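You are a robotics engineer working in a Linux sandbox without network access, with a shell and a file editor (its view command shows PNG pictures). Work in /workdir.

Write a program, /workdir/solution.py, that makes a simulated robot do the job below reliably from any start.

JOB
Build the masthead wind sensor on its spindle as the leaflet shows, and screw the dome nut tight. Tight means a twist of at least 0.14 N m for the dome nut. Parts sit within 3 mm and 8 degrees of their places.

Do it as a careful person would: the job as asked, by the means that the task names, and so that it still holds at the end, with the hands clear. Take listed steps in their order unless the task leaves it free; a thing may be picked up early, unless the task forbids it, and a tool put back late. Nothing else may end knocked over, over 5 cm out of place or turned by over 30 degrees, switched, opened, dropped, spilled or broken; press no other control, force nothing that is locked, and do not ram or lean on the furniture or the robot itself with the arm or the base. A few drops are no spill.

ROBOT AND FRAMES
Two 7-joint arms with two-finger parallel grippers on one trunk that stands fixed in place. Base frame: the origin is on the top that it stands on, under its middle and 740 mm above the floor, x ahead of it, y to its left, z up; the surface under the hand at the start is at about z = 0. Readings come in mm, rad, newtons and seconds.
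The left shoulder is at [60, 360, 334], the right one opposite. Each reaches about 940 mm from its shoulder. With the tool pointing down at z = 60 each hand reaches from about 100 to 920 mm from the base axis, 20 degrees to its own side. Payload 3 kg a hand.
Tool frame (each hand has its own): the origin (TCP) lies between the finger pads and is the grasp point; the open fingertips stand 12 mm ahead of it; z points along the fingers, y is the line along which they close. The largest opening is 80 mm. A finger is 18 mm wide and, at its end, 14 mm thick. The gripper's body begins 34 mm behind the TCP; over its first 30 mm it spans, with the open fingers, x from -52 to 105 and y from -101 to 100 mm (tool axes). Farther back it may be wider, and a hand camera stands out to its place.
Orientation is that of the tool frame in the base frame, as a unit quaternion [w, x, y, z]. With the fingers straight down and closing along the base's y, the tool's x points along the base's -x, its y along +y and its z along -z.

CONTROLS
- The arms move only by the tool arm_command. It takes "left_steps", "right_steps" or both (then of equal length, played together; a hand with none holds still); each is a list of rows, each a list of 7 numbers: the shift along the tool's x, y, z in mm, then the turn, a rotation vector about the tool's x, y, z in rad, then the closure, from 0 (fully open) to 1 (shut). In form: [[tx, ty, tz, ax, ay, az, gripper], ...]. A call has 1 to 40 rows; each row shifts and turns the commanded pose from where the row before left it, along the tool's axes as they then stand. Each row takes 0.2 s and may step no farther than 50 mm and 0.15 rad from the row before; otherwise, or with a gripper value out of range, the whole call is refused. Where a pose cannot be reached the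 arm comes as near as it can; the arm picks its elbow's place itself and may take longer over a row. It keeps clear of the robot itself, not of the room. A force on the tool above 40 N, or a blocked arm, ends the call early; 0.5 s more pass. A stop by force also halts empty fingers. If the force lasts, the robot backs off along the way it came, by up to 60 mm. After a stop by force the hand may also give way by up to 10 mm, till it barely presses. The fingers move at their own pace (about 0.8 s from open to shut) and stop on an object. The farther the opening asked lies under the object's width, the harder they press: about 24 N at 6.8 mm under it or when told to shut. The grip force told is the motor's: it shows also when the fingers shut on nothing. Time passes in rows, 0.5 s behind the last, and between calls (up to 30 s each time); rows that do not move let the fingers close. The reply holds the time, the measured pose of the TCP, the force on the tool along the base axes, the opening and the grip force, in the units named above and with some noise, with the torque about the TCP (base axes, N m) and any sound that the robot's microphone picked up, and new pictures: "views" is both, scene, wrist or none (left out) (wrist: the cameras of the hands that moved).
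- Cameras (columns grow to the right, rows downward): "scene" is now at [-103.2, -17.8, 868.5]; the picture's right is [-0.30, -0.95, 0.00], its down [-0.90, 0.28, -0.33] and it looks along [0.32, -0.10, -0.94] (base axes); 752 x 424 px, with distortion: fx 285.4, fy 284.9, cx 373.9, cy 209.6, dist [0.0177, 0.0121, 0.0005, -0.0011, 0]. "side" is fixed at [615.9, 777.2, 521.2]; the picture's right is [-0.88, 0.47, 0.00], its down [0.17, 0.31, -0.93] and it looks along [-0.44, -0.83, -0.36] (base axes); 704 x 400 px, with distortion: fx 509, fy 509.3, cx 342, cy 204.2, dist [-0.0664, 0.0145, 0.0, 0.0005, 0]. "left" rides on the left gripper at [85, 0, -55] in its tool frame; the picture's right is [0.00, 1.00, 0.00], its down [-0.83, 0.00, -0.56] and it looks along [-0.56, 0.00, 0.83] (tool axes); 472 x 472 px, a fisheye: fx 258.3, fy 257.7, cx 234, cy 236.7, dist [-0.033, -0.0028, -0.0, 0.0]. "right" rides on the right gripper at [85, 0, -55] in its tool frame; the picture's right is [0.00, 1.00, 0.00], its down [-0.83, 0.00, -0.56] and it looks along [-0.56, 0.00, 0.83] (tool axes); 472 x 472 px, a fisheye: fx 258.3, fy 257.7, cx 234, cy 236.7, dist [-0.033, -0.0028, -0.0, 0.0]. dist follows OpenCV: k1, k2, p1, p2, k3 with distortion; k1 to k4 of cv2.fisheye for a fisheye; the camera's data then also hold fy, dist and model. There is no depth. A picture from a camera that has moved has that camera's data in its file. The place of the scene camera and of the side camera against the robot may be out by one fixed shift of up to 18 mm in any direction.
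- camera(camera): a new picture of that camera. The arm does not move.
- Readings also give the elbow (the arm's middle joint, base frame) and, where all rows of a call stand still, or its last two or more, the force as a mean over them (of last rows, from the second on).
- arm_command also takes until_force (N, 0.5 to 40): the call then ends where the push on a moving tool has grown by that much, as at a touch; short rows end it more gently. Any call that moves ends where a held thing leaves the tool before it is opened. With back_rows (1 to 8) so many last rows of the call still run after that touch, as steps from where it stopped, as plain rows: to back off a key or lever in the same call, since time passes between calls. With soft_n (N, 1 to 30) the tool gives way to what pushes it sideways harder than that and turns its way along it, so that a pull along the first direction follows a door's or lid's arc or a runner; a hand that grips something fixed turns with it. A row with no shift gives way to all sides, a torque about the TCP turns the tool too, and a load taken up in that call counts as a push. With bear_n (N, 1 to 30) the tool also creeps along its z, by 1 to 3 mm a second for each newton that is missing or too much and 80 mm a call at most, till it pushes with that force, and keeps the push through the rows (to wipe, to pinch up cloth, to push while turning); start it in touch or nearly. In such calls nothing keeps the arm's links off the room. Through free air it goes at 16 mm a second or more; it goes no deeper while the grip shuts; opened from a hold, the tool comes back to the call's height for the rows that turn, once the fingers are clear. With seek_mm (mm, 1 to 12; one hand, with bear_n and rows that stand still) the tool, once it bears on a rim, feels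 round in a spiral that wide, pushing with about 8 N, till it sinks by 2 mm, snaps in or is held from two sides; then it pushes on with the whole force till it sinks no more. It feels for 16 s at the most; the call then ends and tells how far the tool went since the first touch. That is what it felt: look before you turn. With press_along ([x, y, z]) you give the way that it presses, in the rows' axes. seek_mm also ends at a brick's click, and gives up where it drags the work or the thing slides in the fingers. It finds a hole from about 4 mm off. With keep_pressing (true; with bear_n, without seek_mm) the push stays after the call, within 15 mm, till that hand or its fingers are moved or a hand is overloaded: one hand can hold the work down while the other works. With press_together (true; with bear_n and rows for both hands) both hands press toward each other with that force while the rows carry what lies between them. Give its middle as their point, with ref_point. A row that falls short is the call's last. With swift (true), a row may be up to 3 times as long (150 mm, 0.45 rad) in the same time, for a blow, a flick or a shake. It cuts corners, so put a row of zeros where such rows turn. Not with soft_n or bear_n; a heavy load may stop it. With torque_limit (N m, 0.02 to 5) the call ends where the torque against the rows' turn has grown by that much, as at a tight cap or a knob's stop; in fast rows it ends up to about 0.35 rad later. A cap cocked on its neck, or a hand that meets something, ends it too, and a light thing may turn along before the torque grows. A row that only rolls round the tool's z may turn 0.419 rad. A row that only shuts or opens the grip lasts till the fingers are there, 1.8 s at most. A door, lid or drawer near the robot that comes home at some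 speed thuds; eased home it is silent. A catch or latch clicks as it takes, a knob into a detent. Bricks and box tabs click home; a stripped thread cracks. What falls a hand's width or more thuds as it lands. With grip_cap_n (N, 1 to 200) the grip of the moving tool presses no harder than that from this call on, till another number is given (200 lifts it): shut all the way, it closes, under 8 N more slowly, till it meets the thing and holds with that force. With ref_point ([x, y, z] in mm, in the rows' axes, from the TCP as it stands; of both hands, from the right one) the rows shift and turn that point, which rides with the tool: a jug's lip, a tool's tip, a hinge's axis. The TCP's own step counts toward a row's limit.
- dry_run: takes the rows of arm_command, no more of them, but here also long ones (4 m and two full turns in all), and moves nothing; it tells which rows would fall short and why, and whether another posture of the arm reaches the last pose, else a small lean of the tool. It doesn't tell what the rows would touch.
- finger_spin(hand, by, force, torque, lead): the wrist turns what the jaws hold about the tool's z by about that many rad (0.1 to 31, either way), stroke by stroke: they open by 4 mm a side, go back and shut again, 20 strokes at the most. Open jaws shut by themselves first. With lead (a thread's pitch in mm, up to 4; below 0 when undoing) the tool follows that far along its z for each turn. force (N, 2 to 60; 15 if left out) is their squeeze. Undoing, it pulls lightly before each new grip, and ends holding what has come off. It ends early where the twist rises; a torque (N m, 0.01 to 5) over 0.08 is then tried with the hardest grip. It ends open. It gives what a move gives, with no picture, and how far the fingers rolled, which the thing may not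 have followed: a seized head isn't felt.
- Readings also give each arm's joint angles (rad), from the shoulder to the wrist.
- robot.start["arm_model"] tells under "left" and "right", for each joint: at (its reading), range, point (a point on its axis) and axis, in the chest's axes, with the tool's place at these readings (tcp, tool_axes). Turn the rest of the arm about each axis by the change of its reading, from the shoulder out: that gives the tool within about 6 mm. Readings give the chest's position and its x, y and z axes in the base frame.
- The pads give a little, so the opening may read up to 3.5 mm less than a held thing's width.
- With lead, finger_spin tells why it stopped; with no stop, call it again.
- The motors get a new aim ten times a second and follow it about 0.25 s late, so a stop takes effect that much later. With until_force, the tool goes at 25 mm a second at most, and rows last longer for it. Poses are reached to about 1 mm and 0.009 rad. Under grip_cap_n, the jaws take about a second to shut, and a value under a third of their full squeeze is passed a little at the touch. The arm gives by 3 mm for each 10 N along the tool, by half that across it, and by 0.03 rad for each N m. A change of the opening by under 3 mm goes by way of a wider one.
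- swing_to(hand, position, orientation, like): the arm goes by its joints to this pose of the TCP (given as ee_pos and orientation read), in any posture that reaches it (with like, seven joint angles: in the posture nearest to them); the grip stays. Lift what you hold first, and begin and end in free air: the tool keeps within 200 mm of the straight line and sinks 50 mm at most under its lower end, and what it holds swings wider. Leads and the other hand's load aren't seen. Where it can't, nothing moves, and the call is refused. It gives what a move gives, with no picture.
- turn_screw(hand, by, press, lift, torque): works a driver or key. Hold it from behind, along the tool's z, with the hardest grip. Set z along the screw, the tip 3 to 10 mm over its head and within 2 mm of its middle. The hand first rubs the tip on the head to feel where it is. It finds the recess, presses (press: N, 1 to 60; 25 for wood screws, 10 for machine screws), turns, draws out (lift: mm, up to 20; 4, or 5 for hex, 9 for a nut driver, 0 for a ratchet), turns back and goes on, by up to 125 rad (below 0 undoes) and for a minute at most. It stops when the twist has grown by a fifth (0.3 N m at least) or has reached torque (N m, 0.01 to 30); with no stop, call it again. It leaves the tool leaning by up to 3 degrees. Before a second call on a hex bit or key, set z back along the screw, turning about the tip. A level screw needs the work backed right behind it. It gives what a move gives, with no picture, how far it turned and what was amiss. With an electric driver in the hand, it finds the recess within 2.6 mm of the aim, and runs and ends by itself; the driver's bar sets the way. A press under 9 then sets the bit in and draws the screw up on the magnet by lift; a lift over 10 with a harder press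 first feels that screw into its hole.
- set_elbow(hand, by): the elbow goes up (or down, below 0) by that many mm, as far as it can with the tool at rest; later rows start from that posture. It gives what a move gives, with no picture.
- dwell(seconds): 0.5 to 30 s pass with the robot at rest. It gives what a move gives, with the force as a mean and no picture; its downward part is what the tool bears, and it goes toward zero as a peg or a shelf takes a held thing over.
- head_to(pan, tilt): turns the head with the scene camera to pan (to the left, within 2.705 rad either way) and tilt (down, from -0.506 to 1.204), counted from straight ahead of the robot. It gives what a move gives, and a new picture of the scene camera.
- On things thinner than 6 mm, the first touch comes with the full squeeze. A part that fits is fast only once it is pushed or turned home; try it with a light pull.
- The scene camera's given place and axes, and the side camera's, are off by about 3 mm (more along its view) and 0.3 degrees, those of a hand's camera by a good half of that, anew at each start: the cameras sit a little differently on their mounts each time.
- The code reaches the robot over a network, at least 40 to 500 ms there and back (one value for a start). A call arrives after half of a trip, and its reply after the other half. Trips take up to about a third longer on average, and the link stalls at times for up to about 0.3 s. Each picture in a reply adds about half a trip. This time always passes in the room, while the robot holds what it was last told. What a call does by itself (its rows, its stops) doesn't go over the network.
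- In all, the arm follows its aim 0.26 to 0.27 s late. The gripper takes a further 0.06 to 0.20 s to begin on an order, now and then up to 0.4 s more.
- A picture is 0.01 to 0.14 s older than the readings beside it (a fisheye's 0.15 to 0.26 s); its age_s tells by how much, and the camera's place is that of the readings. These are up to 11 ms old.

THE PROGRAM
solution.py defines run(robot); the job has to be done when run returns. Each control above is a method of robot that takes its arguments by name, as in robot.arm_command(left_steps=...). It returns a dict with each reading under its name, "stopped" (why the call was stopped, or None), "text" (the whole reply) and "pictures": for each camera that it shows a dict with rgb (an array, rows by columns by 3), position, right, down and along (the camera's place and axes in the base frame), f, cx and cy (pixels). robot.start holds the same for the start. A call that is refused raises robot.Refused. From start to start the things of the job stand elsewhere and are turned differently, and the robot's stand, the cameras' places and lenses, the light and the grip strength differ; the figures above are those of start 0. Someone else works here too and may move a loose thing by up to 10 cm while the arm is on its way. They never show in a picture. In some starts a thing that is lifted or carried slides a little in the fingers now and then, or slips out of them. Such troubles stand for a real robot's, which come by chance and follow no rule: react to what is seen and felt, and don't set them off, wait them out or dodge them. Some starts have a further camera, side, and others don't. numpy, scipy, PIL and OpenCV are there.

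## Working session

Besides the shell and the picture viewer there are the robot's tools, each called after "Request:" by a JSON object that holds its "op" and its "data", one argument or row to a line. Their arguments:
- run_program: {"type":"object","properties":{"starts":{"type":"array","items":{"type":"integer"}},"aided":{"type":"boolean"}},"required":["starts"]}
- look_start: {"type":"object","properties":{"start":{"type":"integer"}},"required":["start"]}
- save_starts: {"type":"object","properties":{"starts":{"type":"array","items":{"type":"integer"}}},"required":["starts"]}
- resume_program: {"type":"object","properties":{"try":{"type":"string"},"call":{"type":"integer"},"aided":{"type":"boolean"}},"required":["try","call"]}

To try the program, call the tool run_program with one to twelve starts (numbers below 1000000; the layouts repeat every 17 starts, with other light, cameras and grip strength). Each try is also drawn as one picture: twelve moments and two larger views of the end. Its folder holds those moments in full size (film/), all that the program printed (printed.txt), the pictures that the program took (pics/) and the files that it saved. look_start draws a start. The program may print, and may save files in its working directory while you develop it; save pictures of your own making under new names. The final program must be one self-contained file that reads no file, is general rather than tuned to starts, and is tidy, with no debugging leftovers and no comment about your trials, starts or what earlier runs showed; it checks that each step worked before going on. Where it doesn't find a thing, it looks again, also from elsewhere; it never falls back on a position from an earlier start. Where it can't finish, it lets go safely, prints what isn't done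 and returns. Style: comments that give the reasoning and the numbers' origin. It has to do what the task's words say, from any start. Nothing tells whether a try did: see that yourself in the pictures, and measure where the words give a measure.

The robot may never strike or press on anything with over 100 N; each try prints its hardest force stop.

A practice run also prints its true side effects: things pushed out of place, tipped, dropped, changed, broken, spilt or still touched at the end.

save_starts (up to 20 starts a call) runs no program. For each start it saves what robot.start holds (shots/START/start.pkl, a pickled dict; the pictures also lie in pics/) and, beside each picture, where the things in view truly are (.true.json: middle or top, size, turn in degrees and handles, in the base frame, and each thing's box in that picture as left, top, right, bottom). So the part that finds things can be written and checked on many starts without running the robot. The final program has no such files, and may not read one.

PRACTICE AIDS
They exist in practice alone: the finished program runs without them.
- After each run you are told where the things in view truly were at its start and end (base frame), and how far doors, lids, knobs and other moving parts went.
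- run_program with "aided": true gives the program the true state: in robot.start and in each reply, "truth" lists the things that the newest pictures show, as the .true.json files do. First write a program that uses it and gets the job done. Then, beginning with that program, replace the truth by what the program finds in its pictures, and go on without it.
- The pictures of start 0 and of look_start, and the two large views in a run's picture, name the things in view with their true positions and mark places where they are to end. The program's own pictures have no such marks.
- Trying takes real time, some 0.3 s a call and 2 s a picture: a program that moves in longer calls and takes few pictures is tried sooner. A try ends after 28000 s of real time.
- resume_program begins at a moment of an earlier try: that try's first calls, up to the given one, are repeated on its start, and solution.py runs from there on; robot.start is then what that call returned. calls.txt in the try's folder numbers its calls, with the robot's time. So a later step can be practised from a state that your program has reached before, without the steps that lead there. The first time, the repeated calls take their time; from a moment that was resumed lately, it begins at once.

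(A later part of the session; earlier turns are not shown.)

View /workdir/runs/061_start117/film.png

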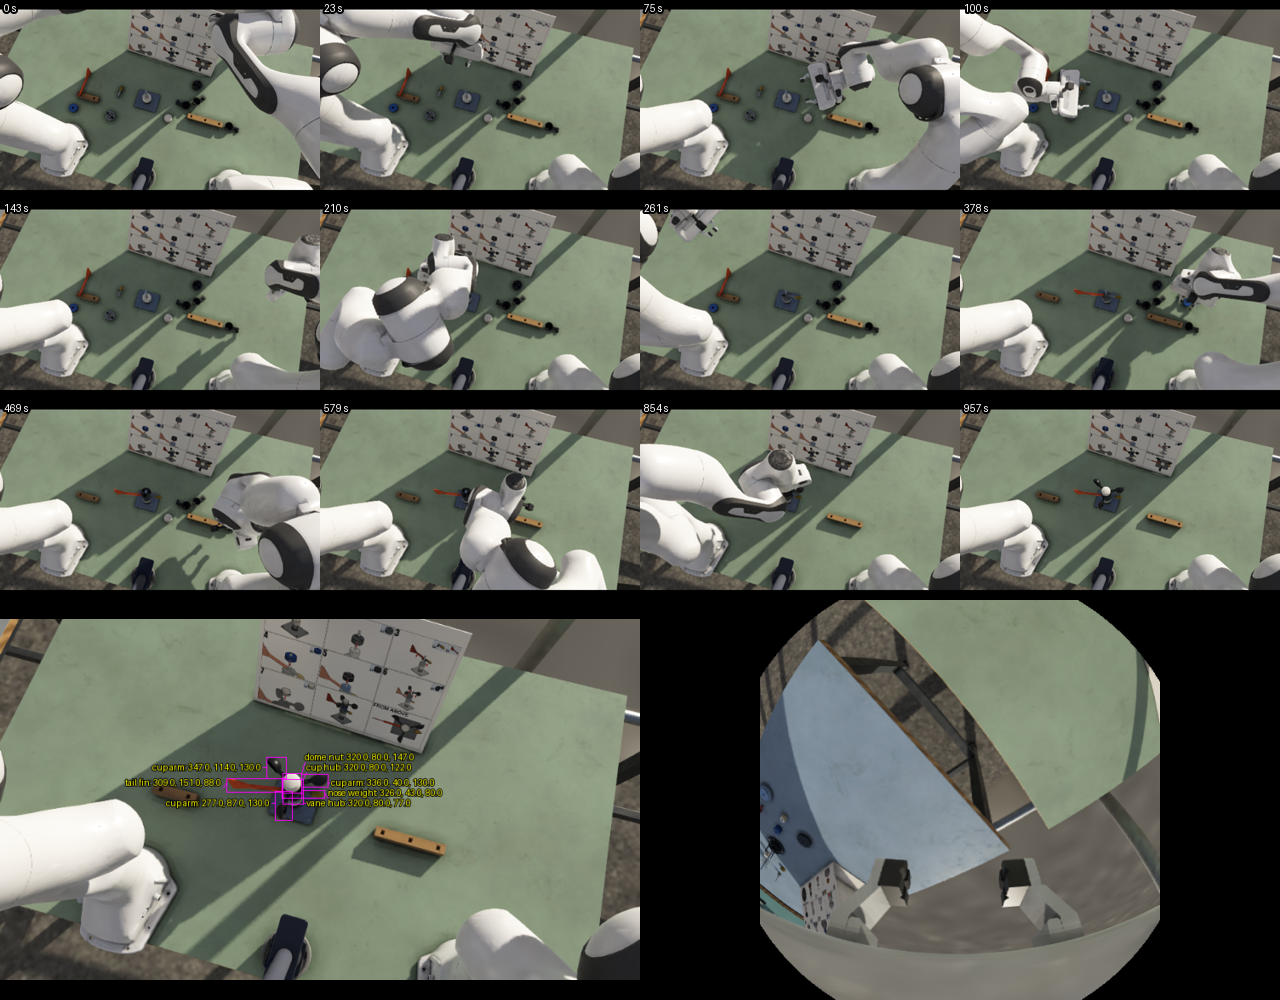

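Request:
{"op": "run_program", "data": {
  "starts": [124,125,126,127,128,129]
}}

```text
start 124: the program ran to its end; ended at 1036 s after 484 calls; force stops 0; side effects: none; picture: runs/062_start124/film.png
truly, at the start (base frame, mm): vane hub middle [344.0, 267.0, 15.0], turned 119.0 degrees; spacer collar middle [234.0, 145.0, 8.0], turned 1.0 degrees; cup hub middle [399.0, -75.0, 15.0], turned -48.0 degrees; tail fin middle [318.0, 322.0, 34.0], turned 0.0 degrees; nose weight middle [369.0, 162.0, 7.0], turned 52.0 degrees; cup arm middle [286.0, -25.0, 9.0], turned -162.0 degrees; cup arm middle [398.0, -232.0, 7.0], turned 36.0 degrees; cup arm middle [221.0, -356.0, 7.0], turned -145.0 degrees; dome nut middle [239.0, -150.0, 11.0], turned -104.0 degrees; leaflet middle [670.0, -71.0, 133.0], turned -86.0 degrees
truly, at the end (base frame, mm): vane hub middle [320.0, 30.0, 77.0], turned 88.0 degrees; spacer collar middle [320.0, 30.0, 99.0], turned 35.0 degrees; cup hub middle [320.0, 30.0, 122.0], turned -61.0 degrees; tail fin middle [323.0, 102.0, 88.0], turned 88.0 degrees; nose weight middle [319.0, -8.0, 80.0], turned -92.0 degrees; cup arm middle [278.0, 36.0, 130.0], turned 179.0 degrees; cup arm middle [347.0, 64.0, 130.0], turned 59.0 degrees; cup arm middle [336.0, -10.0, 130.0], turned -61.0 degrees; dome nut middle [320.0, 30.0, 147.0], turned -101.0 degrees
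The vane hub is mounted.
The nose weight is mounted.
The tail fin is mounted.
The nose weight is mounted.
The spacer collar is mounted.
The cup hub is mounted.
The cup arm 1 is mounted.
The cup arm 2 is mounted.
The cup arm 3 is mounted.
The sensor is built; the dome nut is tight at 0.41 N m.

start 125: the program ran to its end; ended at 1084 s after 458 calls; force stops 0; side effects: none; picture: runs/062_start125/film.png
truly, at the start (base frame, mm): vane hub middle [364.0, -113.0, 15.0], turned -174.0 degrees; spacer collar middle [199.0, 121.0, 8.0], turned -1.0 degrees; cup hub middle [411.0, 134.0, 15.0], turned 83.0 degrees; tail fin middle [318.0, 372.0, 34.0], turned 0.0 degrees; nose weight middle [365.0, -46.0, 7.0], turned 11.0 degrees; cup arm middle [494.0, -260.0, 7.0], turned 151.0 degrees; cup arm middle [327.0, -8.0, 7.0], turned 15.0 degrees; cup arm middle [365.0, -303.0, 7.0], turned -50.0 degrees; dome nut middle [214.0, -144.0, 11.0], turned -40.0 degrees; leaflet middle [583.0, -3.0, 133.0], turned -94.0 degrees
truly, at the end (base frame, mm): vane hub middle [320.0, 80.0, 77.0], turned -91.0 degrees; spacer collar middle [320.0, 80.0, 99.0], turned 83.0 degrees; cup hub middle [320.0, 80.0, 122.0], turned 61.0 degrees; tail fin middle [322.0, 152.0, 88.0], turned 89.0 degrees; nose weight middle [319.0, 42.0, 80.0], turned -91.0 degrees; cup arm middle [337.0, 40.0, 130.0], turned -59.0 degrees; cup arm middle [345.0, 115.0, 130.0], turned 61.0 degrees; cup arm middle [277.0, 84.0, 130.0], turned -179.0 degrees; dome nut middle [320.0, 80.0, 147.0], turned 79.0 degrees
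The vane hub is mounted.
The nose weight is mounted.
The tail fin is mounted.
The spacer collar is mounted.
The cup hub is mounted.
The cup arm 1 is mounted.
The cup arm 2 is mounted.
The cup arm 1 is mounted.
The cup arm 3 is mounted.
The sensor is built; the dome nut is tight at 0.53 N m.

start 126: the program ran to its end; ended at 1062 s after 443 calls; force stops 0; side effects: none; picture: runs/062_start126/film.png
truly, at the start (base frame, mm): vane hub middle [258.0, 204.0, 15.0], turned 75.0 degrees; spacer collar middle [336.0, 198.0, 8.0], turned 131.0 degrees; cup hub middle [114.0, -92.0, 15.0], turned 18.0 degrees; tail fin middle [318.0, 372.0, 34.0], turned 0.0 degrees; nose weight middle [151.0, 26.0, 7.0], turned 176.0 degrees; cup arm middle [405.0, -213.0, 7.0], turned 1.0 degrees; cup arm middle [372.0, -312.0, 7.0], turned 36.0 degrees; cup arm middle [386.0, -7.0, 7.0], turned -129.0 degrees; dome nut middle [205.0, -57.0, 11.0], turned -68.0 degrees; leaflet middle [621.0, 131.0, 133.0], turned -101.0 degrees
truly, at the end (base frame, mm): vane hub middle [320.0, 80.0, 77.0], turned 90.0 degrees; spacer collar middle [320.0, 80.0, 99.0], turned -147.0 degrees; cup hub middle [320.0, 80.0, 122.0], turned 176.0 degrees; tail fin middle [320.0, 152.0, 88.0], turned 90.0 degrees; nose weight middle [320.0, 42.0, 80.0], turned -90.0 degrees; cup arm middle [334.0, 39.0, 130.0], turned -64.0 degrees; cup arm middle [278.0, 88.0, 130.0], turned 176.0 degrees; cup arm middle [348.0, 112.0, 130.0], turned 56.0 degrees; dome nut middle [320.0, 80.0, 147.0], turned 178.0 degrees
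The vane hub is mounted.
The nose weight is mounted.
The tail fin is mounted.
The spacer collar is mounted.
The cup hub is mounted.
The cup arm 1 is mounted.
The cup arm 2 is mounted.
The cup arm 3 is mounted.
The sensor is built; the dome nut is tight at 0.71 N m.

start 127: the program ran to its end; ended at 928 s after 413 calls; force stops 0; side effects: none; picture: runs/062_start127/film.png
truly, at the start (base frame, mm): vane hub middle [372.0, 102.0, 15.0], turned 130.0 degrees; spacer collar middle [160.0, -65.0, 8.0], turned -12.0 degrees; cup hub middle [167.0, 81.0, 15.0], turned -155.0 degrees; tail fin middle [318.0, 222.0, 34.0], turned 0.0 degrees; nose weight middle [500.0, 134.0, 7.0], turned -43.0 degrees; cup arm middle [469.0, 69.0, 7.0], turned 153.0 degrees; cup arm middle [328.0, -187.0, 7.0], turned 159.0 degrees; cup arm middle [440.0, -184.0, 7.0], turned 123.0 degrees; dome nut middle [352.0, -457.0, 11.0], turned 92.0 degrees; leaflet middle [640.0, -130.0, 133.0], turned -91.0 degrees
truly, at the end (base frame, mm): vane hub middle [320.0, -70.0, 77.0], turned 91.0 degrees; spacer collar middle [320.0, -70.0, 99.0], turned 63.0 degrees; cup hub middle [320.0, -70.0, 122.0], turned 57.0 degrees; tail fin middle [319.0, 2.0, 88.0], turned 91.0 degrees; nose weight middle [321.0, -107.0, 80.0], turned -89.0 degrees; cup arm middle [348.0, -37.0, 130.0], turned 57.0 degrees; cup arm middle [334.0, -110.0, 130.0], turned -63.0 degrees; cup arm middle [277.0, -62.0, 130.0], turned 177.0 degrees; dome nut middle [320.0, -70.0, 147.0], turned -152.0 degrees
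The vane hub is mounted.
The nose weight is mounted.
The tail fin is mounted.
The spacer collar is mounted.
The cup hub is mounted.
The cup arm 1 is mounted.
The cup arm 2 is mounted.
The cup arm 3 is mounted.
The sensor is built; the dome nut is tight at 0.39 N m.

start 128: the program ran to its end; ended at 1013 s after 443 calls; force stops 0; side effects: none; picture: runs/062_start128/film.png
truly, at the start (base frame, mm): vane hub middle [377.0, 204.0, 15.0], turned 68.0 degrees; spacer collar middle [430.0, -86.0, 8.0], turned -166.0 degrees; cup hub middle [168.0, 45.0, 15.0], turned -7.0 degrees; tail fin middle [318.0, 272.0, 34.0], turned 0.0 degrees; nose weight middle [177.0, -13.0, 7.0], turned -159.0 degrees; cup arm middle [375.0, -136.0, 7.0], turned 111.0 degrees; cup arm middle [255.0, -221.0, 7.0], turned 42.0 degrees; cup arm middle [429.0, -223.0, 7.0], turned 105.0 degrees; dome nut middle [167.0, -98.0, 11.0], turned 171.0 degrees; leaflet middle [647.0, -145.0, 133.0], turned -80.0 degrees
truly, at the end (base frame, mm): vane hub middle [320.0, -20.0, 77.0], turned 86.0 degrees; spacer collar middle [320.0, -20.0, 99.0], turned -89.0 degrees; cup hub middle [320.0, -20.0, 122.0], turned -63.0 degrees; tail fin middle [325.0, 52.0, 88.0], turned 86.0 degrees; nose weight middle [317.0, -57.0, 80.0], turned -94.0 degrees; cup arm middle [334.0, -61.0, 130.0], turned -63.0 degrees; cup arm middle [348.0, 13.0, 130.0], turned 57.0 degrees; cup arm middle [277.0, -12.0, 130.0], turned 177.0 degrees; dome nut middle [320.0, -20.0, 147.0], turned -144.0 degrees
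The vane hub is mounted.
The nose weight is mounted.
The tail fin is mounted.
The spacer collar is mounted.
The cup hub is mounted.
The cup arm 1 is mounted.
The cup arm 2 is mounted.
The cup arm 3 is mounted.
The sensor is built; the dome nut is tight at 0.53 N m.

start 129: the program ran to its end; ended at 990 s after 481 calls; force stops 0; side effects: none; picture: runs/062_start129/film.png
truly, at the start (base frame, mm): vane hub middle [160.0, 190.0, 15.0], turned 1.0 degrees; spacer collar middle [375.0, 196.0, 8.0], turned -28.0 degrees; cup hub middle [202.0, 36.0, 15.0], turned 126.0 degrees; tail fin middle [318.0, 372.0, 34.0], turned 0.0 degrees; nose weight middle [331.0, -14.0, 7.0], turned 37.0 degrees; cup arm middle [367.0, -60.0, 7.0], turned -168.0 degrees; cup arm middle [417.0, -320.0, 7.0], turned 19.0 degrees; cup arm middle [425.0, 89.0, 7.0], turned 23.0 degrees; dome nut middle [214.0, -90.0, 11.0], turned 72.0 degrees; leaflet middle [615.0, 41.0, 133.0], turned -98.0 degrees
truly, at the end (base frame, mm): vane hub middle [320.0, 80.0, 77.0], turned 89.0 degrees; spacer collar middle [320.0, 80.0, 99.0], turned -33.0 degrees; cup hub middle [320.0, 80.0, 121.0], turned -179.0 degrees; tail fin middle [321.0, 152.0, 88.0], turned 89.0 degrees; nose weight middle [320.0, 43.0, 80.0], turned -91.0 degrees; cup arm middle [277.0, 85.0, 130.0], turned -179.0 degrees; cup arm middle [338.0, 41.0, 130.0], turned -59.0 degrees; cup arm middle [346.0, 115.0, 130.0], turned 61.0 degrees; dome nut middle [320.0, 80.0, 147.0], turned -168.0 degrees
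The vane hub is mounted.
The nose weight is mounted.
The tail fin is mounted.
The spacer collar is mounted.
The cup hub is mounted.
The cup arm 1 is mounted.
Setback: the cup arm 2 sits too badly in the fingers to be passed on
The cup arm 2 is mounted.
The cup arm 3 is mounted.
The sensor is built; the dome nut is tight at 0.57 N m.
```

Request:
{"op": "run_program", "data": {
  "starts": [130,131,132,133,136]
}}

```text
start 130: the program ran to its end; ended at 848 s after 388 calls; force stops 0; side effects: none; picture: runs/063_start130/film.png
truly, at the start (base frame, mm): vane hub middle [300.0, 150.0, 15.0], turned 167.0 degrees; spacer collar middle [87.0, -55.0, 8.0], turned -99.0 degrees; cup hub middle [311.0, -227.0, 15.0], turned 75.0 degrees; tail fin middle [268.0, 272.0, 34.0], turned 0.0 degrees; nose weight middle [388.0, 6.0, 7.0], turned -141.0 degrees; cup arm middle [260.0, -161.0, 7.0], turned 4.0 degrees; cup arm middle [413.0, -97.0, 7.0], turned 27.0 degrees; cup arm middle [113.0, -182.0, 7.0], turned 67.0 degrees; dome nut middle [392.0, 102.0, 11.0], turned -73.0 degrees; leaflet middle [578.0, 91.0, 133.0], turned -95.0 degrees
truly, at the end (base frame, mm): vane hub middle [270.0, -20.0, 77.0], turned 90.0 degrees; spacer collar middle [270.0, -20.0, 99.0], turned -59.0 degrees; cup hub middle [270.0, -20.0, 122.0], turned 65.0 degrees; tail fin middle [270.0, 52.0, 88.0], turned 90.0 degrees; nose weight middle [270.0, -58.0, 80.0], turned -90.0 degrees; cup arm middle [227.0, -18.0, 130.0], turned -175.0 degrees; cup arm middle [290.0, -58.0, 130.0], turned -55.0 degrees; cup arm middle [293.0, 17.0, 130.0], turned 65.0 degrees; dome nut middle [270.0, -20.0, 147.0], turned -150.0 degrees
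The vane hub is mounted.
The nose weight is mounted.
The tail fin is mounted.
The spacer collar is mounted.
The cup hub is mounted.
The cup arm 1 is mounted.
The cup arm 2 is mounted.
The cup arm 3 is mounted.
The sensor is built; the dome nut is tight at 0.33 N m.

start 131: the program ran to its end; ended at 1035 s after 514 calls; force stops 6, the hardest at 42 N; side effects: none; picture: runs/063_start131/film.png
truly, at the start (base frame, mm): vane hub middle [155.0, 46.0, 15.0], turned -151.0 degrees; spacer collar middle [321.0, -107.0, 8.0], turned 32.0 degrees; cup hub middle [192.0, -217.0, 15.0], turned 115.0 degrees; tail fin middle [268.0, 322.0, 34.0], turned 0.0 degrees; nose weight middle [378.0, 77.0, 7.0], turned -4.0 degrees; cup arm middle [234.0, -46.0, 7.0], turned -154.0 degrees; cup arm middle [139.0, -69.0, 7.0], turned -76.0 degrees; cup arm middle [441.0, -139.0, 7.0], turned 86.0 degrees; dome nut middle [98.0, 124.0, 11.0], turned -7.0 degrees; leaflet middle [596.0, -44.0, 133.0], turned -97.0 degrees
truly, at the end (base frame, mm): vane hub middle [270.0, 30.0, 77.0], turned 83.0 degrees; spacer collar middle [270.0, 30.0, 99.0], turned 108.0 degrees; cup hub middle [270.0, 30.0, 122.0], turned 55.0 degrees; tail fin middle [279.0, 102.0, 88.0], turned 83.0 degrees; nose weight middle [266.0, -7.0, 80.0], turned -97.0 degrees; cup arm middle [299.0, 62.0, 130.0], turned 55.0 degrees; cup arm middle [283.0, -11.0, 130.0], turned -65.0 degrees; cup arm middle [228.0, 39.0, 130.0], turned 175.0 degrees; dome nut middle [270.0, 30.0, 147.0], turned -47.0 degrees
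Setback: the cup arm 3 slipped in the fingers
Setback: no free way for the right arm
The vane hub is mounted.
The nose weight is mounted.
The tail fin is mounted.
The spacer collar is mounted.
The cup hub is mounted.
The cup arm 1 is mounted.
The cup arm 2 is mounted.
The cup arm 3 is mounted.
Warning: the force on the tool passed its limit at 42 N (the readings are from after the stop); the commanded pose is now the measured one
Warning: the force on the tool passed its limit at 40 N (the readings are from after the stop); the commanded pose is now the measured one
Warning: the force on the tool passed its limit at 40 N (the readings are from after the stop); the commanded pose is now the measured one
Warning: the force on the tool passed its limit at 40 N (the readings are from after the stop); the commanded pose is now the measured one
Warning: the force on the tool passed its limit at 40 N (the readings are from after the stop); the commanded pose is now the measured one
Warning: the force on the tool passed its limit at 41 N (the readings are from after the stop); the commanded pose is now the measured one
Setback: the dome nut does not get tight
The sensor is built; the dome nut is tight at 0.36 N m.

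start 132: the program ran to its end; ended at 1105 s after 458 calls; force stops 0; side effects: none; picture: runs/063_start132/film.png
truly, at the start (base frame, mm): vane hub middle [207.0, 142.0, 15.0], turned 164.0 degrees; spacer collar middle [470.0, 313.0, 8.0], turned 133.0 degrees; cup hub middle [320.0, 196.0, 15.0], turned -73.0 degrees; tail fin middle [318.0, 322.0, 34.0], turned 0.0 degrees; nose weight middle [127.0, 237.0, 7.0], turned -126.0 degrees; cup arm middle [247.0, -54.0, 7.0], turned 80.0 degrees; cup arm middle [115.0, 58.0, 7.0], turned -123.0 degrees; cup arm middle [386.0, -77.0, 7.0], turned -80.0 degrees; dome nut middle [296.0, 115.0, 11.0], turned -109.0 degrees; leaflet middle [648.0, 7.0, 133.0], turned -87.0 degrees
truly, at the end (base frame, mm): vane hub middle [320.0, 30.0, 77.0], turned -83.0 degrees; spacer collar middle [320.0, 30.0, 99.0], turned 55.0 degrees; cup hub middle [320.0, 30.0, 122.0], turned -58.0 degrees; tail fin middle [311.0, 102.0, 88.0], turned 97.0 degrees; nose weight middle [324.0, -7.0, 80.0], turned -83.0 degrees; cup arm middle [344.0, 66.0, 130.0], turned 62.0 degrees; cup arm middle [277.0, 34.0, 130.0], turned -178.0 degrees; cup arm middle [338.0, -9.0, 130.0], turned -58.0 degrees; dome nut middle [320.0, 30.0, 147.0], turned -90.0 degrees
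The vane hub is mounted.
The nose weight is mounted.
The tail fin is mounted.
The spacer collar is mounted.
The cup hub is mounted.
The cup arm 1 is mounted.
The cup arm 2 is mounted.
The cup arm 3 is mounted.
The sensor is built; the dome nut is tight at 0.71 N m.

start 133: the program ran to its end; ended at 1000 s after 484 calls; force stops 0; side effects: none; picture: runs/063_start133/film.png
truly, at the start (base frame, mm): vane hub middle [398.0, 318.0, 15.0], turned 174.0 degrees; spacer collar middle [155.0, 138.0, 8.0], turned -129.0 degrees; cup hub middle [157.0, 241.0, 15.0], turned 42.0 degrees; tail fin middle [268.0, 422.0, 34.0], turned 0.0 degrees; nose weight middle [311.0, 112.0, 10.0], turned 136.0 degrees; cup arm middle [329.0, 16.0, 7.0], turned 46.0 degrees; cup arm middle [186.0, -252.0, 7.0], turned -60.0 degrees; cup arm middle [416.0, 81.0, 7.0], turned 94.0 degrees; dome nut middle [196.0, -6.0, 11.0], turned -57.0 degrees; leaflet middle [549.0, 84.0, 133.0], turned -88.0 degrees
truly, at the end (base frame, mm): vane hub middle [270.0, 130.0, 77.0], turned 73.0 degrees; spacer collar middle [270.0, 130.0, 99.0], turned -96.0 degrees; cup hub middle [270.0, 130.0, 122.0], turned 62.0 degrees; tail fin middle [291.0, 200.0, 88.0], turned 73.0 degrees; nose weight middle [259.0, 94.0, 80.0], turned -107.0 degrees; cup arm middle [288.0, 91.0, 130.0], turned -58.0 degrees; cup arm middle [295.0, 165.0, 130.0], turned 62.0 degrees; cup arm middle [227.0, 134.0, 130.0], turned -178.0 degrees; dome nut middle [270.0, 130.0, 147.0], turned -56.0 degrees
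The vane hub is mounted.
The nose weight is mounted.
The tail fin is mounted.
The spacer collar is mounted.
The cup hub is mounted.
The cup arm 1 is mounted.
The cup arm 2 is mounted.
The cup arm 3 is mounted.
The cup arm 2 is mounted.
The sensor is built; the dome nut is tight at 0.37 N m.

start 136: the program ran to its end; ended at 985 s after 437 calls; force stops 0; side effects: none; picture: runs/063_start136/film.png
truly, at the start (base frame, mm): vane hub middle [87.0, 25.0, 15.0], turned 118.0 degrees; spacer collar middle [91.0, 165.0, 8.0], turned 43.0 degrees; cup hub middle [317.0, -32.0, 15.0], turned -93.0 degrees; tail fin middle [218.0, 272.0, 34.0], turned 0.0 degrees; nose weight middle [278.0, 140.0, 7.0], turned 136.0 degrees; cup arm middle [306.0, -355.0, 7.0], turned -5.0 degrees; cup arm middle [302.0, -181.0, 7.0], turned 70.0 degrees; cup arm middle [82.0, -108.0, 7.0], turned 153.0 degrees; dome nut middle [165.0, -161.0, 11.0], turned -70.0 degrees; leaflet middle [470.0, 33.0, 133.0], turned -88.0 degrees
truly, at the end (base frame, mm): vane hub middle [220.0, -20.0, 77.0], turned 92.0 degrees; spacer collar middle [220.0, -20.0, 99.0], turned 55.0 degrees; cup hub middle [220.0, -20.0, 122.0], turned -59.0 degrees; tail fin middle [218.0, 52.0, 88.0], turned 92.0 degrees; nose weight middle [221.0, -57.0, 80.0], turned -88.0 degrees; cup arm middle [237.0, -59.0, 130.0], turned -59.0 degrees; cup arm middle [245.0, 15.0, 130.0], turned 61.0 degrees; cup arm middle [177.0, -15.0, 130.0], turned -179.0 degrees; dome nut middle [220.0, -20.0, 147.0], turned 8.0 degrees
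The vane hub is mounted.
The nose weight is mounted.
The tail fin is mounted.
Setback: no free way for the left arm
The spacer collar is mounted.
The cup hub is mounted.
The cup arm 1 is mounted.
The cup arm 2 is mounted.
The cup arm 3 is mounted.
The cup arm 2 is mounted.
The sensor is built; the dome nut is tight at 0.36 N m.
```

```bash
cd /workdir && ls runs/063_start131 && tail -75 runs/063_start131/calls.txt | cut -c1-330; grep -n "def screw\|def tighten\|nut" src/h_job.py | head -60
```

```text
calls.txt
film
film.png
pics
printed.txt
solution.py
438 889.6 s arm_command
439 890.4 s arm_command
440 891.1 s arm_command
441 891.9 s arm_command
442 892.7 s arm_command
443 893.5 s arm_command
444 894.3 s arm_command
445 895.1 s arm_command
446 895.9 s arm_command
447 896.7 s arm_command
448 897.5 s arm_command
449 898.3 s arm_command
450 899.7 s arm_command
451 901.4 s arm_command
452 902.2 s arm_command
453 903.0 s arm_command
454 903.8 s arm_command
455 904.6 s arm_command
456 905.4 s arm_command
457 906.2 s arm_command
458 907.0 s arm_command
459 907.8 s arm_command
460 908.6 s arm_command
461 909.4 s arm_command
462 910.2 s arm_command
463 911.0 s arm_command
464 911.8 s arm_command
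465 912.5 s arm_command
466 913.3 s arm_command
467 914.1 s arm_command
468 914.9 s arm_command
469 915.7 s arm_command
470 916.5 s arm_command
471 917.3 s arm_command
472 918.3 s arm_command
473 921.3 s arm_command
474 923.1 s swing_to
475 924.9 s swing_to
476 927.4 s swing_to
477 928.5 s dwell
478 928.5 s camera
479 930.4 s swing_to
480 933.1 s swing_to
481 934.1 s dwell
482 934.2 s camera
483 935.9 s swing_to
484 937.9 s swing_to
485 940.7 s swing_to
486 941.5 s arm_command
487 944.0 s swing_to
488 945.1 s dwell
489 945.2 s camera
490 946.0 s arm_command
491 949.0 s arm_command
492 950.5 s arm_command
493 980.7 s finger_spin
494 981.5 s arm_command
495 1008.1 s finger_spin
496 1008.9 s arm_command
497 1010.4 s arm_command
498 1011.2 s arm_command
499 1012.2 s arm_command
500 1013.6 s arm_command
501 1016.2 s swing_to
502 1018.8 s swing_to
503 1022.0 s swing_to
504 1023.0 s dwell
505 1023.1 s camera
506 1025.0 s swing_to
507 1027.6 s swing_to
508 1028.6 s dwell
509 1028.7 s camera
510 1030.4 s swing_to
511 1032.4 s swing_to
512 1035.3 s swing_to
5:# Heights of the round parts' undersides; the nut's when it is screwed down on the cup hub's boss.
7:         'cup hub': HOUSING_TOP + HUB_HEIGHT + COLLAR_HEIGHT, 'dome nut': 136.5}
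8:THREAD = 8.5            # mm over its seat, 3 mm under the spindle's top, the nut meets its thread
10:PITCH = 1.25            # mm that the nut sinks in a turn
11:NUT_OPENING = 46.       # 5 mm beside the nut; opened much wider, the fingers would brush the cups
34:        self.twist = None                                       # with which the nut was tightened
58:            return [(up(THREAD * (part.kind == 'dome nut')) @ self.seat_of(part.kind, a), 0) for a in range(0, 360, 40)]
239:        push = 5 if arm.part.kind in (*HUB_OF, 'dome nut') else 12
264:            if part.kind == 'dome nut' and (angle(tool[:3, 2], -EZ) > 5 or norm((tool - place)[:2, 3]) > 2):
265:                raise Setback('the dome nut sits askew in the fingers')
390:            if part.kind == 'dome nut':
401:        if part.kind != 'dome nut':
403:        return part.mounted or part.kind == 'dome nut'
405:    # -- the nut ------------------------------------------------------------------------------
407:        """Spin the nut until it binds. After each turn the hand is set square on the spindle again."""
410:            show(self, arm, 'spin'); print(reply['fingers rolled'], truth_of(self, 'dome nut'), truth_of(self, 'cup hub'), truth_of(self, 'vane hub'))  #D
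412:            height = max(arm.T[2, 3], SEATS['dome nut'] + NUT_HOLD + 1)
419:    def tighten(self, arm):
430:            print('twists', np.round(twists, 2), truth_of(self, 'dome nut'), truth_of(self, 'cup hub'), truth_of(self, 'vane hub'))  #D
435:            raise Setback('the dome nut does not get tight')
438:    def fasten(self, nut):
439:        """One step toward having the nut screwed down and tight. True once it is."""
440:        if not self.mount(nut):
442:        arm = next((a for a in self.arms if a.part is nut), None) or self.take_in_place(nut)
443:        self.robot.last and checkpoint(self, 'nut_on')  #D
445:        arm.part, nut.mounted, nut.sure = None, False, False
446:        self.set_part(nut, up(THREAD / 2) @ self.seat_of(nut.kind, 0))
451:        self.look_over(nut)
452:        if nut.mounted:
454:        return nut.mounted
505:            if part.kind == 'dome nut':
525:              + ['tightening the dome nut'] * (builder.twist is None) + ['taking the hands away'] * (not clear))
529:        print(f'The sensor is built; the dome nut is tight at {builder.twist:.2f} N m.')
```

View /workdir/runs/063_start131/film.png

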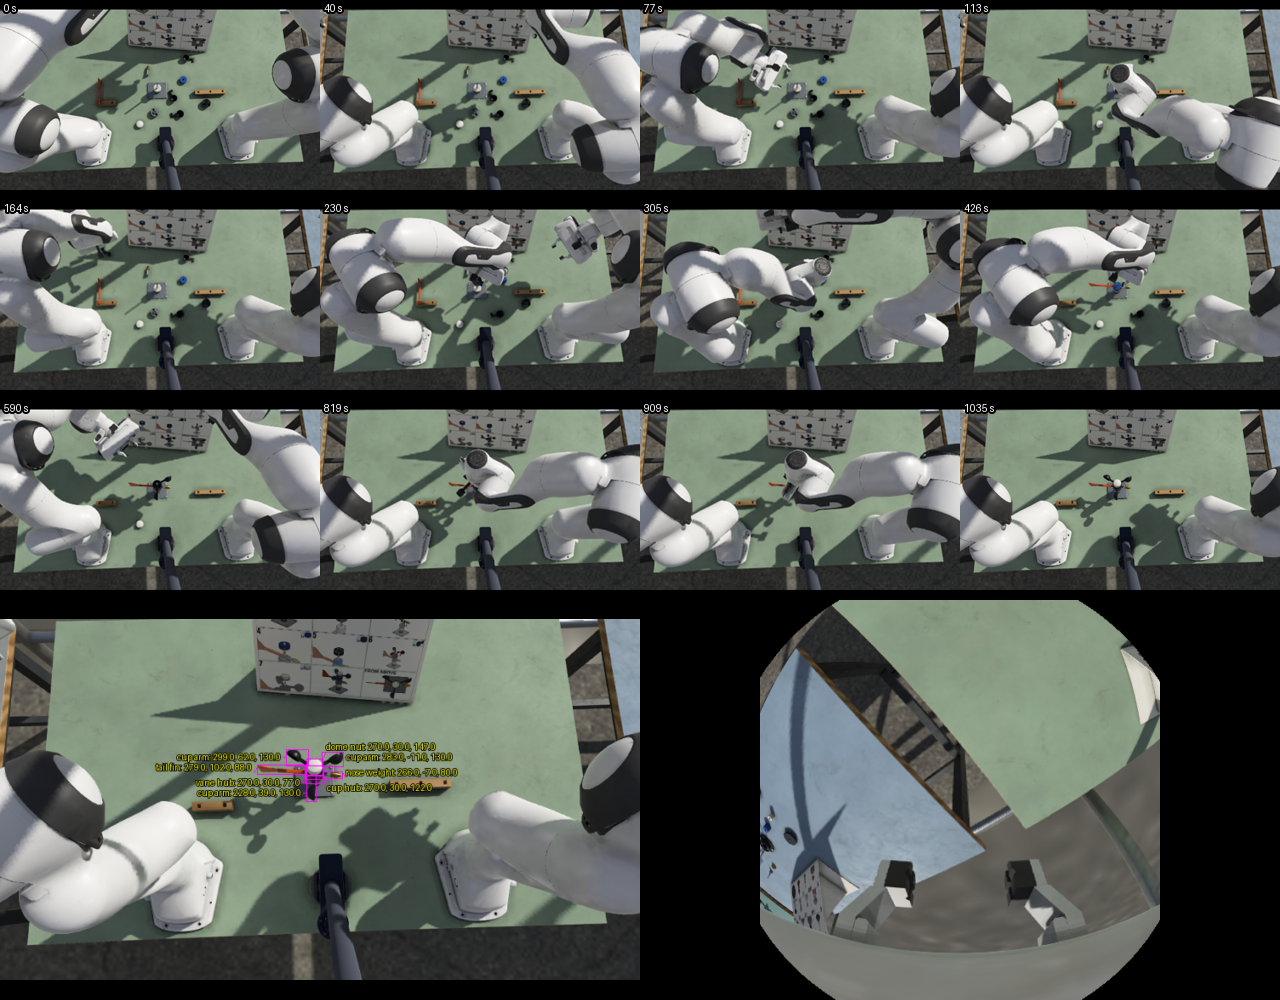

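```bash
cd /workdir && sed -n 372,440p runs/063_start131/calls.txt | tr '\n' ';'; echo; sed -n 1,60p src/h_job.py; sed -n 225,290p src/h_job.py; sed -n 360,535p src/h_job.py
```

```text
372 667.4 s dwell;373 667.4 s camera;374 668.3 s arm_command;375 672.1 s arm_command;376 673.6 s arm_command;377 675.0 s arm_command;378 676.8 s swing_to;379 678.7 s swing_to;380 681.3 s swing_to;381 682.4 s dwell;382 682.4 s camera;383 682.5 s camera;384 683.4 s arm_command;385 685.8 s arm_command;386 687.9 s swing_to;387 704.1 s finger_spin;388 705.8 s arm_command;389 727.2 s finger_spin;390 728.0 s arm_command;391 775.0 s finger_spin;392 775.8 s arm_command;393 778.4 s finger_spin;394 779.7 s arm_command;395 784.3 s finger_spin;396 785.6 s arm_command;397 788.1 s finger_spin;398 789.8 s arm_command;399 792.7 s finger_spin;400 794.0 s arm_command;401 796.4 s finger_spin;402 797.7 s arm_command;403 818.9 s finger_spin;404 819.7 s arm_command;405 859.2 s finger_spin;406 860.0 s arm_command;407 861.7 s arm_command;408 862.5 s arm_command;409 863.3 s arm_command;410 864.1 s arm_command;411 864.9 s arm_command;412 865.7 s arm_command;413 866.5 s arm_command;414 867.3 s arm_command;415 868.1 s arm_command;416 868.9 s arm_command;417 869.7 s arm_command;418 870.5 s arm_command;419 871.3 s arm_command;420 872.0 s arm_command;421 872.8 s arm_command;422 873.6 s arm_command;423 874.4 s arm_command;424 876.0 s arm_command;425 876.8 s arm_command;426 877.6 s arm_command;427 878.4 s arm_command;428 880.7 s arm_command;429 882.2 s arm_command;430 883.0 s arm_command;431 883.8 s arm_command;432 884.6 s arm_command;433 885.4 s arm_command;434 886.2 s arm_command;435 887.0 s arm_command;436 887.8 s arm_command;437 888.6 s arm_command;438 889.6 s arm_command;439 890.4 s arm_command;440 891.1 s arm_command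;
# ---------------------------------------------------------------------------------------------
# The job. The leaflet's order is that of KIT. Seen from above it has the fin to the robot's left,
# the nose to its right, and one cup arm toward it.
# ---------------------------------------------------------------------------------------------
# Heights of the round parts' undersides; the nut's when it is screwed down on the cup hub's boss.
SEATS = {'vane hub': HOUSING_TOP, 'spacer collar': HOUSING_TOP + HUB_HEIGHT,
         'cup hub': HOUSING_TOP + HUB_HEIGHT + COLLAR_HEIGHT, 'dome nut': 136.5}
THREAD = 8.5            # mm over its seat, 3 mm under the spindle's top, the nut meets its thread
NUT_HOLD = 18.5         # the TCP over its underside: the fingertips then just clear the cups
PITCH = 1.25            # mm that the nut sinks in a turn
NUT_OPENING = 46.       # 5 mm beside the nut; opened much wider, the fingers would brush the cups
TWIST = 0.33            # N m in one reading, which has a noise of 0.03: well beyond the job's 0.14
ENOUGH = 0.17           # N m as the mean of ten readings, whose noise is 0.01
HUB_OF = {'nose weight': 'vane hub', 'tail fin': 'vane hub', 'cup arm': 'cup hub'}


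def socket_pose(hub, k):
    """The pose of an arm in socket k, on its hub. The peg bottoms with the bar 1 mm over the deck."""
    return turn(EZ, 360 * k / SOCKETS[hub.kind]) @ shift(SOCKET_RADIUS, 0, HUB_DECK + 1)


def nearest(poses, T):
    return min(poses, key=lambda other: apart(other, T))


def cheapest_grasps(stations, count):
    return list({id(s.grasp): s.grasp for s in stations}.values())[:count]


class Builder(Handler):
    def __init__(self, robot):
        super().__init__(robot)
        self.headings = {'vane hub': 90, 'cup hub': 180}        # of the fin, and of one cup arm
        self.twist = None                                       # with which the nut was tightened

    # -- where things go ----------------------------------------------------------------------
    def seat_of(self, kind, yaw):
        return shift(*self.base[:2, 3], SEATS[kind]) @ turn(EZ, yaw)

    def arms_on(self, hub):
        return [p for p in self.parts.values() if p.mounted and p.hub is hub]

    def free_sockets(self, part):
        hub = self.parts[HUB_OF[part.kind]]
        return [hub.T @ socket_pose(hub, k) for k in set(range(SOCKETS[hub.kind])) - {p.socket for p in self.arms_on(hub)}]

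    def seats_for(self, part):
        """The poses in which the part counts as mounted: a round part at any heading, an arm in its own socket or a free one."""
        if part.kind in ROUND:
            return [self.seat_of(part.kind, 0 if part.T is None else heading(part.T[:3, 0]))]
        return [part.hub.T @ socket_pose(part.hub, part.socket)] if part.mounted else self.free_sockets(part)

    def places_for(self, part):
        """The (pose, cost) in which the part may be mounted."""
        if part.kind in SOCKETS:
            return [(self.seat_of(part.kind, self.headings[part.kind] + a), 0) for a in range(0, 360, 360 // SOCKETS[part.kind])]
        if part.kind in ROUND:
            return [(up(THREAD * (part.kind == 'dome nut')) @ self.seat_of(part.kind, a), 0) for a in range(0, 360, 40)]
        free = self.free_sockets(part)
        if part.kind == 'nose weight':
            ways = self.settings(arm.part, self.places_for(arm.part), [Grasp(inv(arm.held), arm.width, 0., True)], [arm])
            setting = next(filter(self.works, ways[:10]), None)
            print('replanned', setting is not None)  #D
            if setting is None:
                break
            if self.approach(setting):
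                return setting
        raise Setback(f'the {arm.part.name} cannot be mounted as it is held now')

    def lower(self, arm, place):
        """Lower the held part until it bears. If that is on a rim, it feels round for the way in. True if it gets there."""
        def height():
            return (arm.T @ arm.held)[2, 3] - place[2, 3]
        # Over 5 N a bar begins to pivot in the fingers; a bore rubs on the spindle with as much.
        push = 5 if arm.part.kind in (*HUB_OF, 'dome nut') else 12
        self.move(arm, up(-3) @ place @ inv(arm.held), step=4, until_force=push - 1)
        print('down', arm.part.name, diff(arm.T @ arm.held, place), arm.force)  #D
        touch = height()
        if touch > 2:
            self.command(arm, [[0.] * 6 + [arm.closure]] * 4, bear_n=push, seek_mm=3, press_along=(-arm.T[2, :3]).tolist())
            arm.aim = arm.T
            if 2 < height() < touch - 2:        # it is in, but one such call goes only so far
                self.move(arm, up(-3 - height()) @ arm.aim, step=4, until_force=push - 1)
            print('sought', arm.part.name, diff(arm.T @ arm.held, place), arm.force)  #D
        return height() < 2.5

    def insert(self, part, setting):
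        """Line the held part up over its place in both hands' pictures, and lower it into that place.
        It is measured well above it: lower down, black on black leaves no edges to go by."""
        arm = setting.arm
        if not self.approach(setting):
            setting = self.replan(arm)
        for _ in range(4):
            views, place = self.pictures(arm, arm.other), setting.T
            self.measure_held(arm, views)
            if part.kind in HUB_OF:
                self.measure_rotors(views)
                place = nearest(self.free_sockets(part), place)
            tool = place @ inv(arm.held)
            if part.kind == 'dome nut' and (angle(tool[:3, 2], -EZ) > 5 or norm((tool - place)[:2, 3]) > 2):
                raise Setback('the dome nut sits askew in the fingers')
            off, turned = apart(tool, setting.T @ setting.grasp.T)
            if off > 4 or turned > 7:       # it has slid, or the hub has turned: the way that was checked no longer holds
                setting = self.replan(arm)
                continue
            arm.exit = setting.away @ tool
            self.glide(arm, arm.exit, until_force=GUARD)
            if self.lower(arm, place):
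                return
            self.glide(arm, up(arm.exit[2, 3] - arm.aim[2, 3]) @ arm.aim, step=8)
        raise Setback(f'the {part.name} does not go into its place')

    def release(self, arm, part):
        """Let go, and check the part and its neighbours on the hub: the next ring will lock them in."""
        self.let_go(arm)
        self.back_out(arm)
        views = self.pictures(arm, arm.other)
        self.measure_rotors(views)
        neighbours = self.arms_on(self.parts[HUB_OF[part.kind]]) if part.kind in HUB_OF else []
        for p in [part] + neighbours:
            self.review(p, views)
            p.sure = p.mounted      # else it gets a closer look before it is touched

    def plan_turn(self, part):
        """How the open fingers, astride a mounted arm, can turn the arms away from a part that lies
        below them: the station, and the tool's poses from there on. None if that gains no room.
            return True
        self.make_way(part)
        return False

    def take_in_place(self, part):
        pick = next(filter(self.works, self.picks(part)[:10]), None)
        if pick is None:
            part.sure = False
            raise Setback(f'no hand gets at the {part.name}')
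        self.take(part, pick)
        return pick.arm

    def press_home(self, part, place):
        """A peg that is let go too early jams aslant in its socket: set it upright and lower it again."""
        arm = self.take_in_place(part)
        self.move(arm, up((arm.T @ arm.held)[2, 3] - place[2, 3]) @ place @ inv(arm.held), spin=0.05, until_force=GUARD)
        if not self.lower(arm, place):
            raise Setback(f'the {part.name} does not go into its place')
        self.let_go(arm)
        self.back_out(arm)

    def mount(self, part):
        """One step toward mounting the part. True once it is mounted."""
        if not part.sure and (part.T is None or self.on_spindle(part)):
            self.look_over(part)
            if part.mounted:
                return True
        if not part.sure:
            self.locate(part)
        if self.on_spindle(part):
            if part.kind == 'dome nut':
                return True
            self.press_home(part, nearest(self.seats_for(part), part.T))
            return False
        plan = self.plan_mount(part)
        if plan is None:
            self.make_way(part)
            return False
        print('plan', part.name, plan.pick.arm.name, round(plan.pick.cost, 1), plan.setting.arm.name, round(plan.setting.cost, 1))  #D
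        self.fetch(part, plan)
        self.insert(part, plan.setting)
        if part.kind != 'dome nut':
            self.release(plan.setting.arm, part)
        return part.mounted or part.kind == 'dome nut'

    # -- the nut ------------------------------------------------------------------------------
    def run_down(self, arm):
        """Spin the nut until it binds. After each turn the hand is set square on the spindle again."""
        for _ in range(10):     # it takes 6 turns
            reply = self.note(self.robot.finger_spin(hand=arm.name, by=6.3, force=15, torque=0.2, lead=PITCH), arm)
            show(self, arm, 'spin'); print(reply['fingers rolled'], truth_of(self, 'dome nut'), truth_of(self, 'cup hub'), truth_of(self, 'vane hub'))  #D
            arm.closure = 1 - max(arm.opening, NUT_OPENING) / 80
            height = max(arm.T[2, 3], SEATS['dome nut'] + NUT_HOLD + 1)
            square = shift(*self.base[:2, 3], height) @ turn(EZ, heading(-arm.T[:3, 0])) @ DOWN
            arm.exit = up(HOVER) @ square
            self.glide(arm, square)
            if reply['stopped'] and 'force' not in reply['stopped']:       # a jolt says nothing of the thread
                break

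    def tighten(self, arm):
        """Turn on by feel, with the hardest grip, and return the twist that was reached. It stays near
        0.2 N m for some degrees and then climbs steeply, unless the fingers are too weak and slip."""
        for _ in range(3):
            if self.stroke(arm, arm.q, arm.aim @ turn(EZ, 30)) is None:
                self.glide(arm, arm.aim @ turn(EZ, -60))
            self.grip(arm, 0)
            twists = []
            while len(twists) < 20 and max(twists, default=0) < TWIST:
                self.move(arm, arm.aim @ turn(EZ, 1.5))
                twists.append(abs(arm.torque[2]))
            print('twists', np.round(twists, 2), truth_of(self, 'dome nut'), truth_of(self, 'cup hub'), truth_of(self, 'vane hub'))  #D
            self.grip(arm, NUT_OPENING)
            if twists[-1] >= TWIST:
                return twists[-1]
        if np.mean(twists[-10:]) < ENOUGH:
            raise Setback('the dome nut does not get tight')
        return np.mean(twists[-10:])

    def fasten(self, nut):
        """One step toward having the nut screwed down and tight. True once it is."""
        if not self.mount(nut):
            return False
        arm = next((a for a in self.arms if a.part is nut), None) or self.take_in_place(nut)
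        self.robot.last and checkpoint(self, 'nut_on')  #D
        self.park(arm.other)
        arm.part, nut.mounted, nut.sure = None, False, False
        self.set_part(nut, up(THREAD / 2) @ self.seat_of(nut.kind, 0))
        self.run_down(arm)
        twist = self.tighten(arm)
        self.robot.last and checkpoint(self, 'tight')  #D
        self.back_out(arm)
        self.look_over(nut)
        if nut.mounted:
            self.twist = twist
        return nut.mounted

    # -- the whole job ------------------------------------------------------------------------
    def recover(self):
        """Get both hands out of tight places, and free them. What is stuck fast is left where it is."""
        for arm in sorted(self.arms, key=lambda a: a.part is not None):
            arm.claim = None
            if arm.exit is not None:
                if arm.part and not self.move(arm, arm.exit, step=8, until_force=2 * GUARD):
                    self.let_go(arm)
                if arm.part is None:
                    if arm.closure == 1:        # open fingers stay as they are: there may be no room for more
                        self.grip(arm, arm.opening + 2 * PLAY)
                    self.glide(arm, arm.exit, step=8, until_force=2 * GUARD)
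                arm.exit = None
        for arm in self.arms:
            if arm.part:
                self.lay_down(arm)

    def persist(self, step, *args, tries=14):
        """Repeat the step until it returns true. After a setback, things are put in order first.
        A refused call or a failed computation is a setback too: the hands must be freed in any case."""
        self.left.unreached, self.right.unreached, self.balked = [], [], []
        for _ in range(tries):
            try:
                self.recover()
                if step(*args):
                    return True
            except Exception as setback:
                print(f'{type(setback).__name__}: {setback}')
                isinstance(setback, Setback) or __import__('traceback').print_exc(file=__import__('sys').stdout)  #D
        return False

    def prepare(self):
        """Make sure of every part, and move those that the half-built sensor would bar the way to.
        What fails here isn't final: with fewer things on the bench it may still work in the part's turn."""
        for part in self.parts.values():
            self.persist(lambda: part.sure or self.locate(part), tries=2)
        if self.parts['tail fin'].sure:
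            self.choose_heading()
        self.reserve()
        for part in self.parts.values():
            if part.T is not None:
                self.persist(self.clear, part, tries=5)
        self.robot.last and (checkpoint(self, 'prepared'), flush('prepared'))  #D
        return True

    def assemble(self):
        """Always the first part that is loose: one that was mounted may have been knocked out again."""
        for _ in range(2 * len(KIT)):
            part = self.loose_parts()[0]
            if part.kind == 'dome nut':
                return self.persist(self.fasten, part)
            if not self.persist(self.mount, part):
                break
            print(f'The {part.name} is mounted.')
            self.robot.last and (checkpoint(self, part.name.replace(' ', '')), flush(part.name.replace(' ', '')))  #D
        return False

    def withdraw(self):
        for arm in self.arms:
            self.park(arm)
        return True


def run(robot):
    builder = Builder(robot)
    if builder.persist(builder.survey, tries=3) and builder.persist(builder.prepare, tries=2):
        builder.assemble()
    clear = builder.persist(builder.withdraw, tries=4)
    undone = ([f'mounting the {p.name}' for p in builder.loose_parts()]
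              + ['tightening the dome nut'] * (builder.twist is None) + ['taking the hands away'] * (not clear))
    if undone:
        print('Not done: ' + ', '.join(undone) + '.')
    else:
        print(f'The sensor is built; the dome nut is tight at {builder.twist:.2f} N m.')
```

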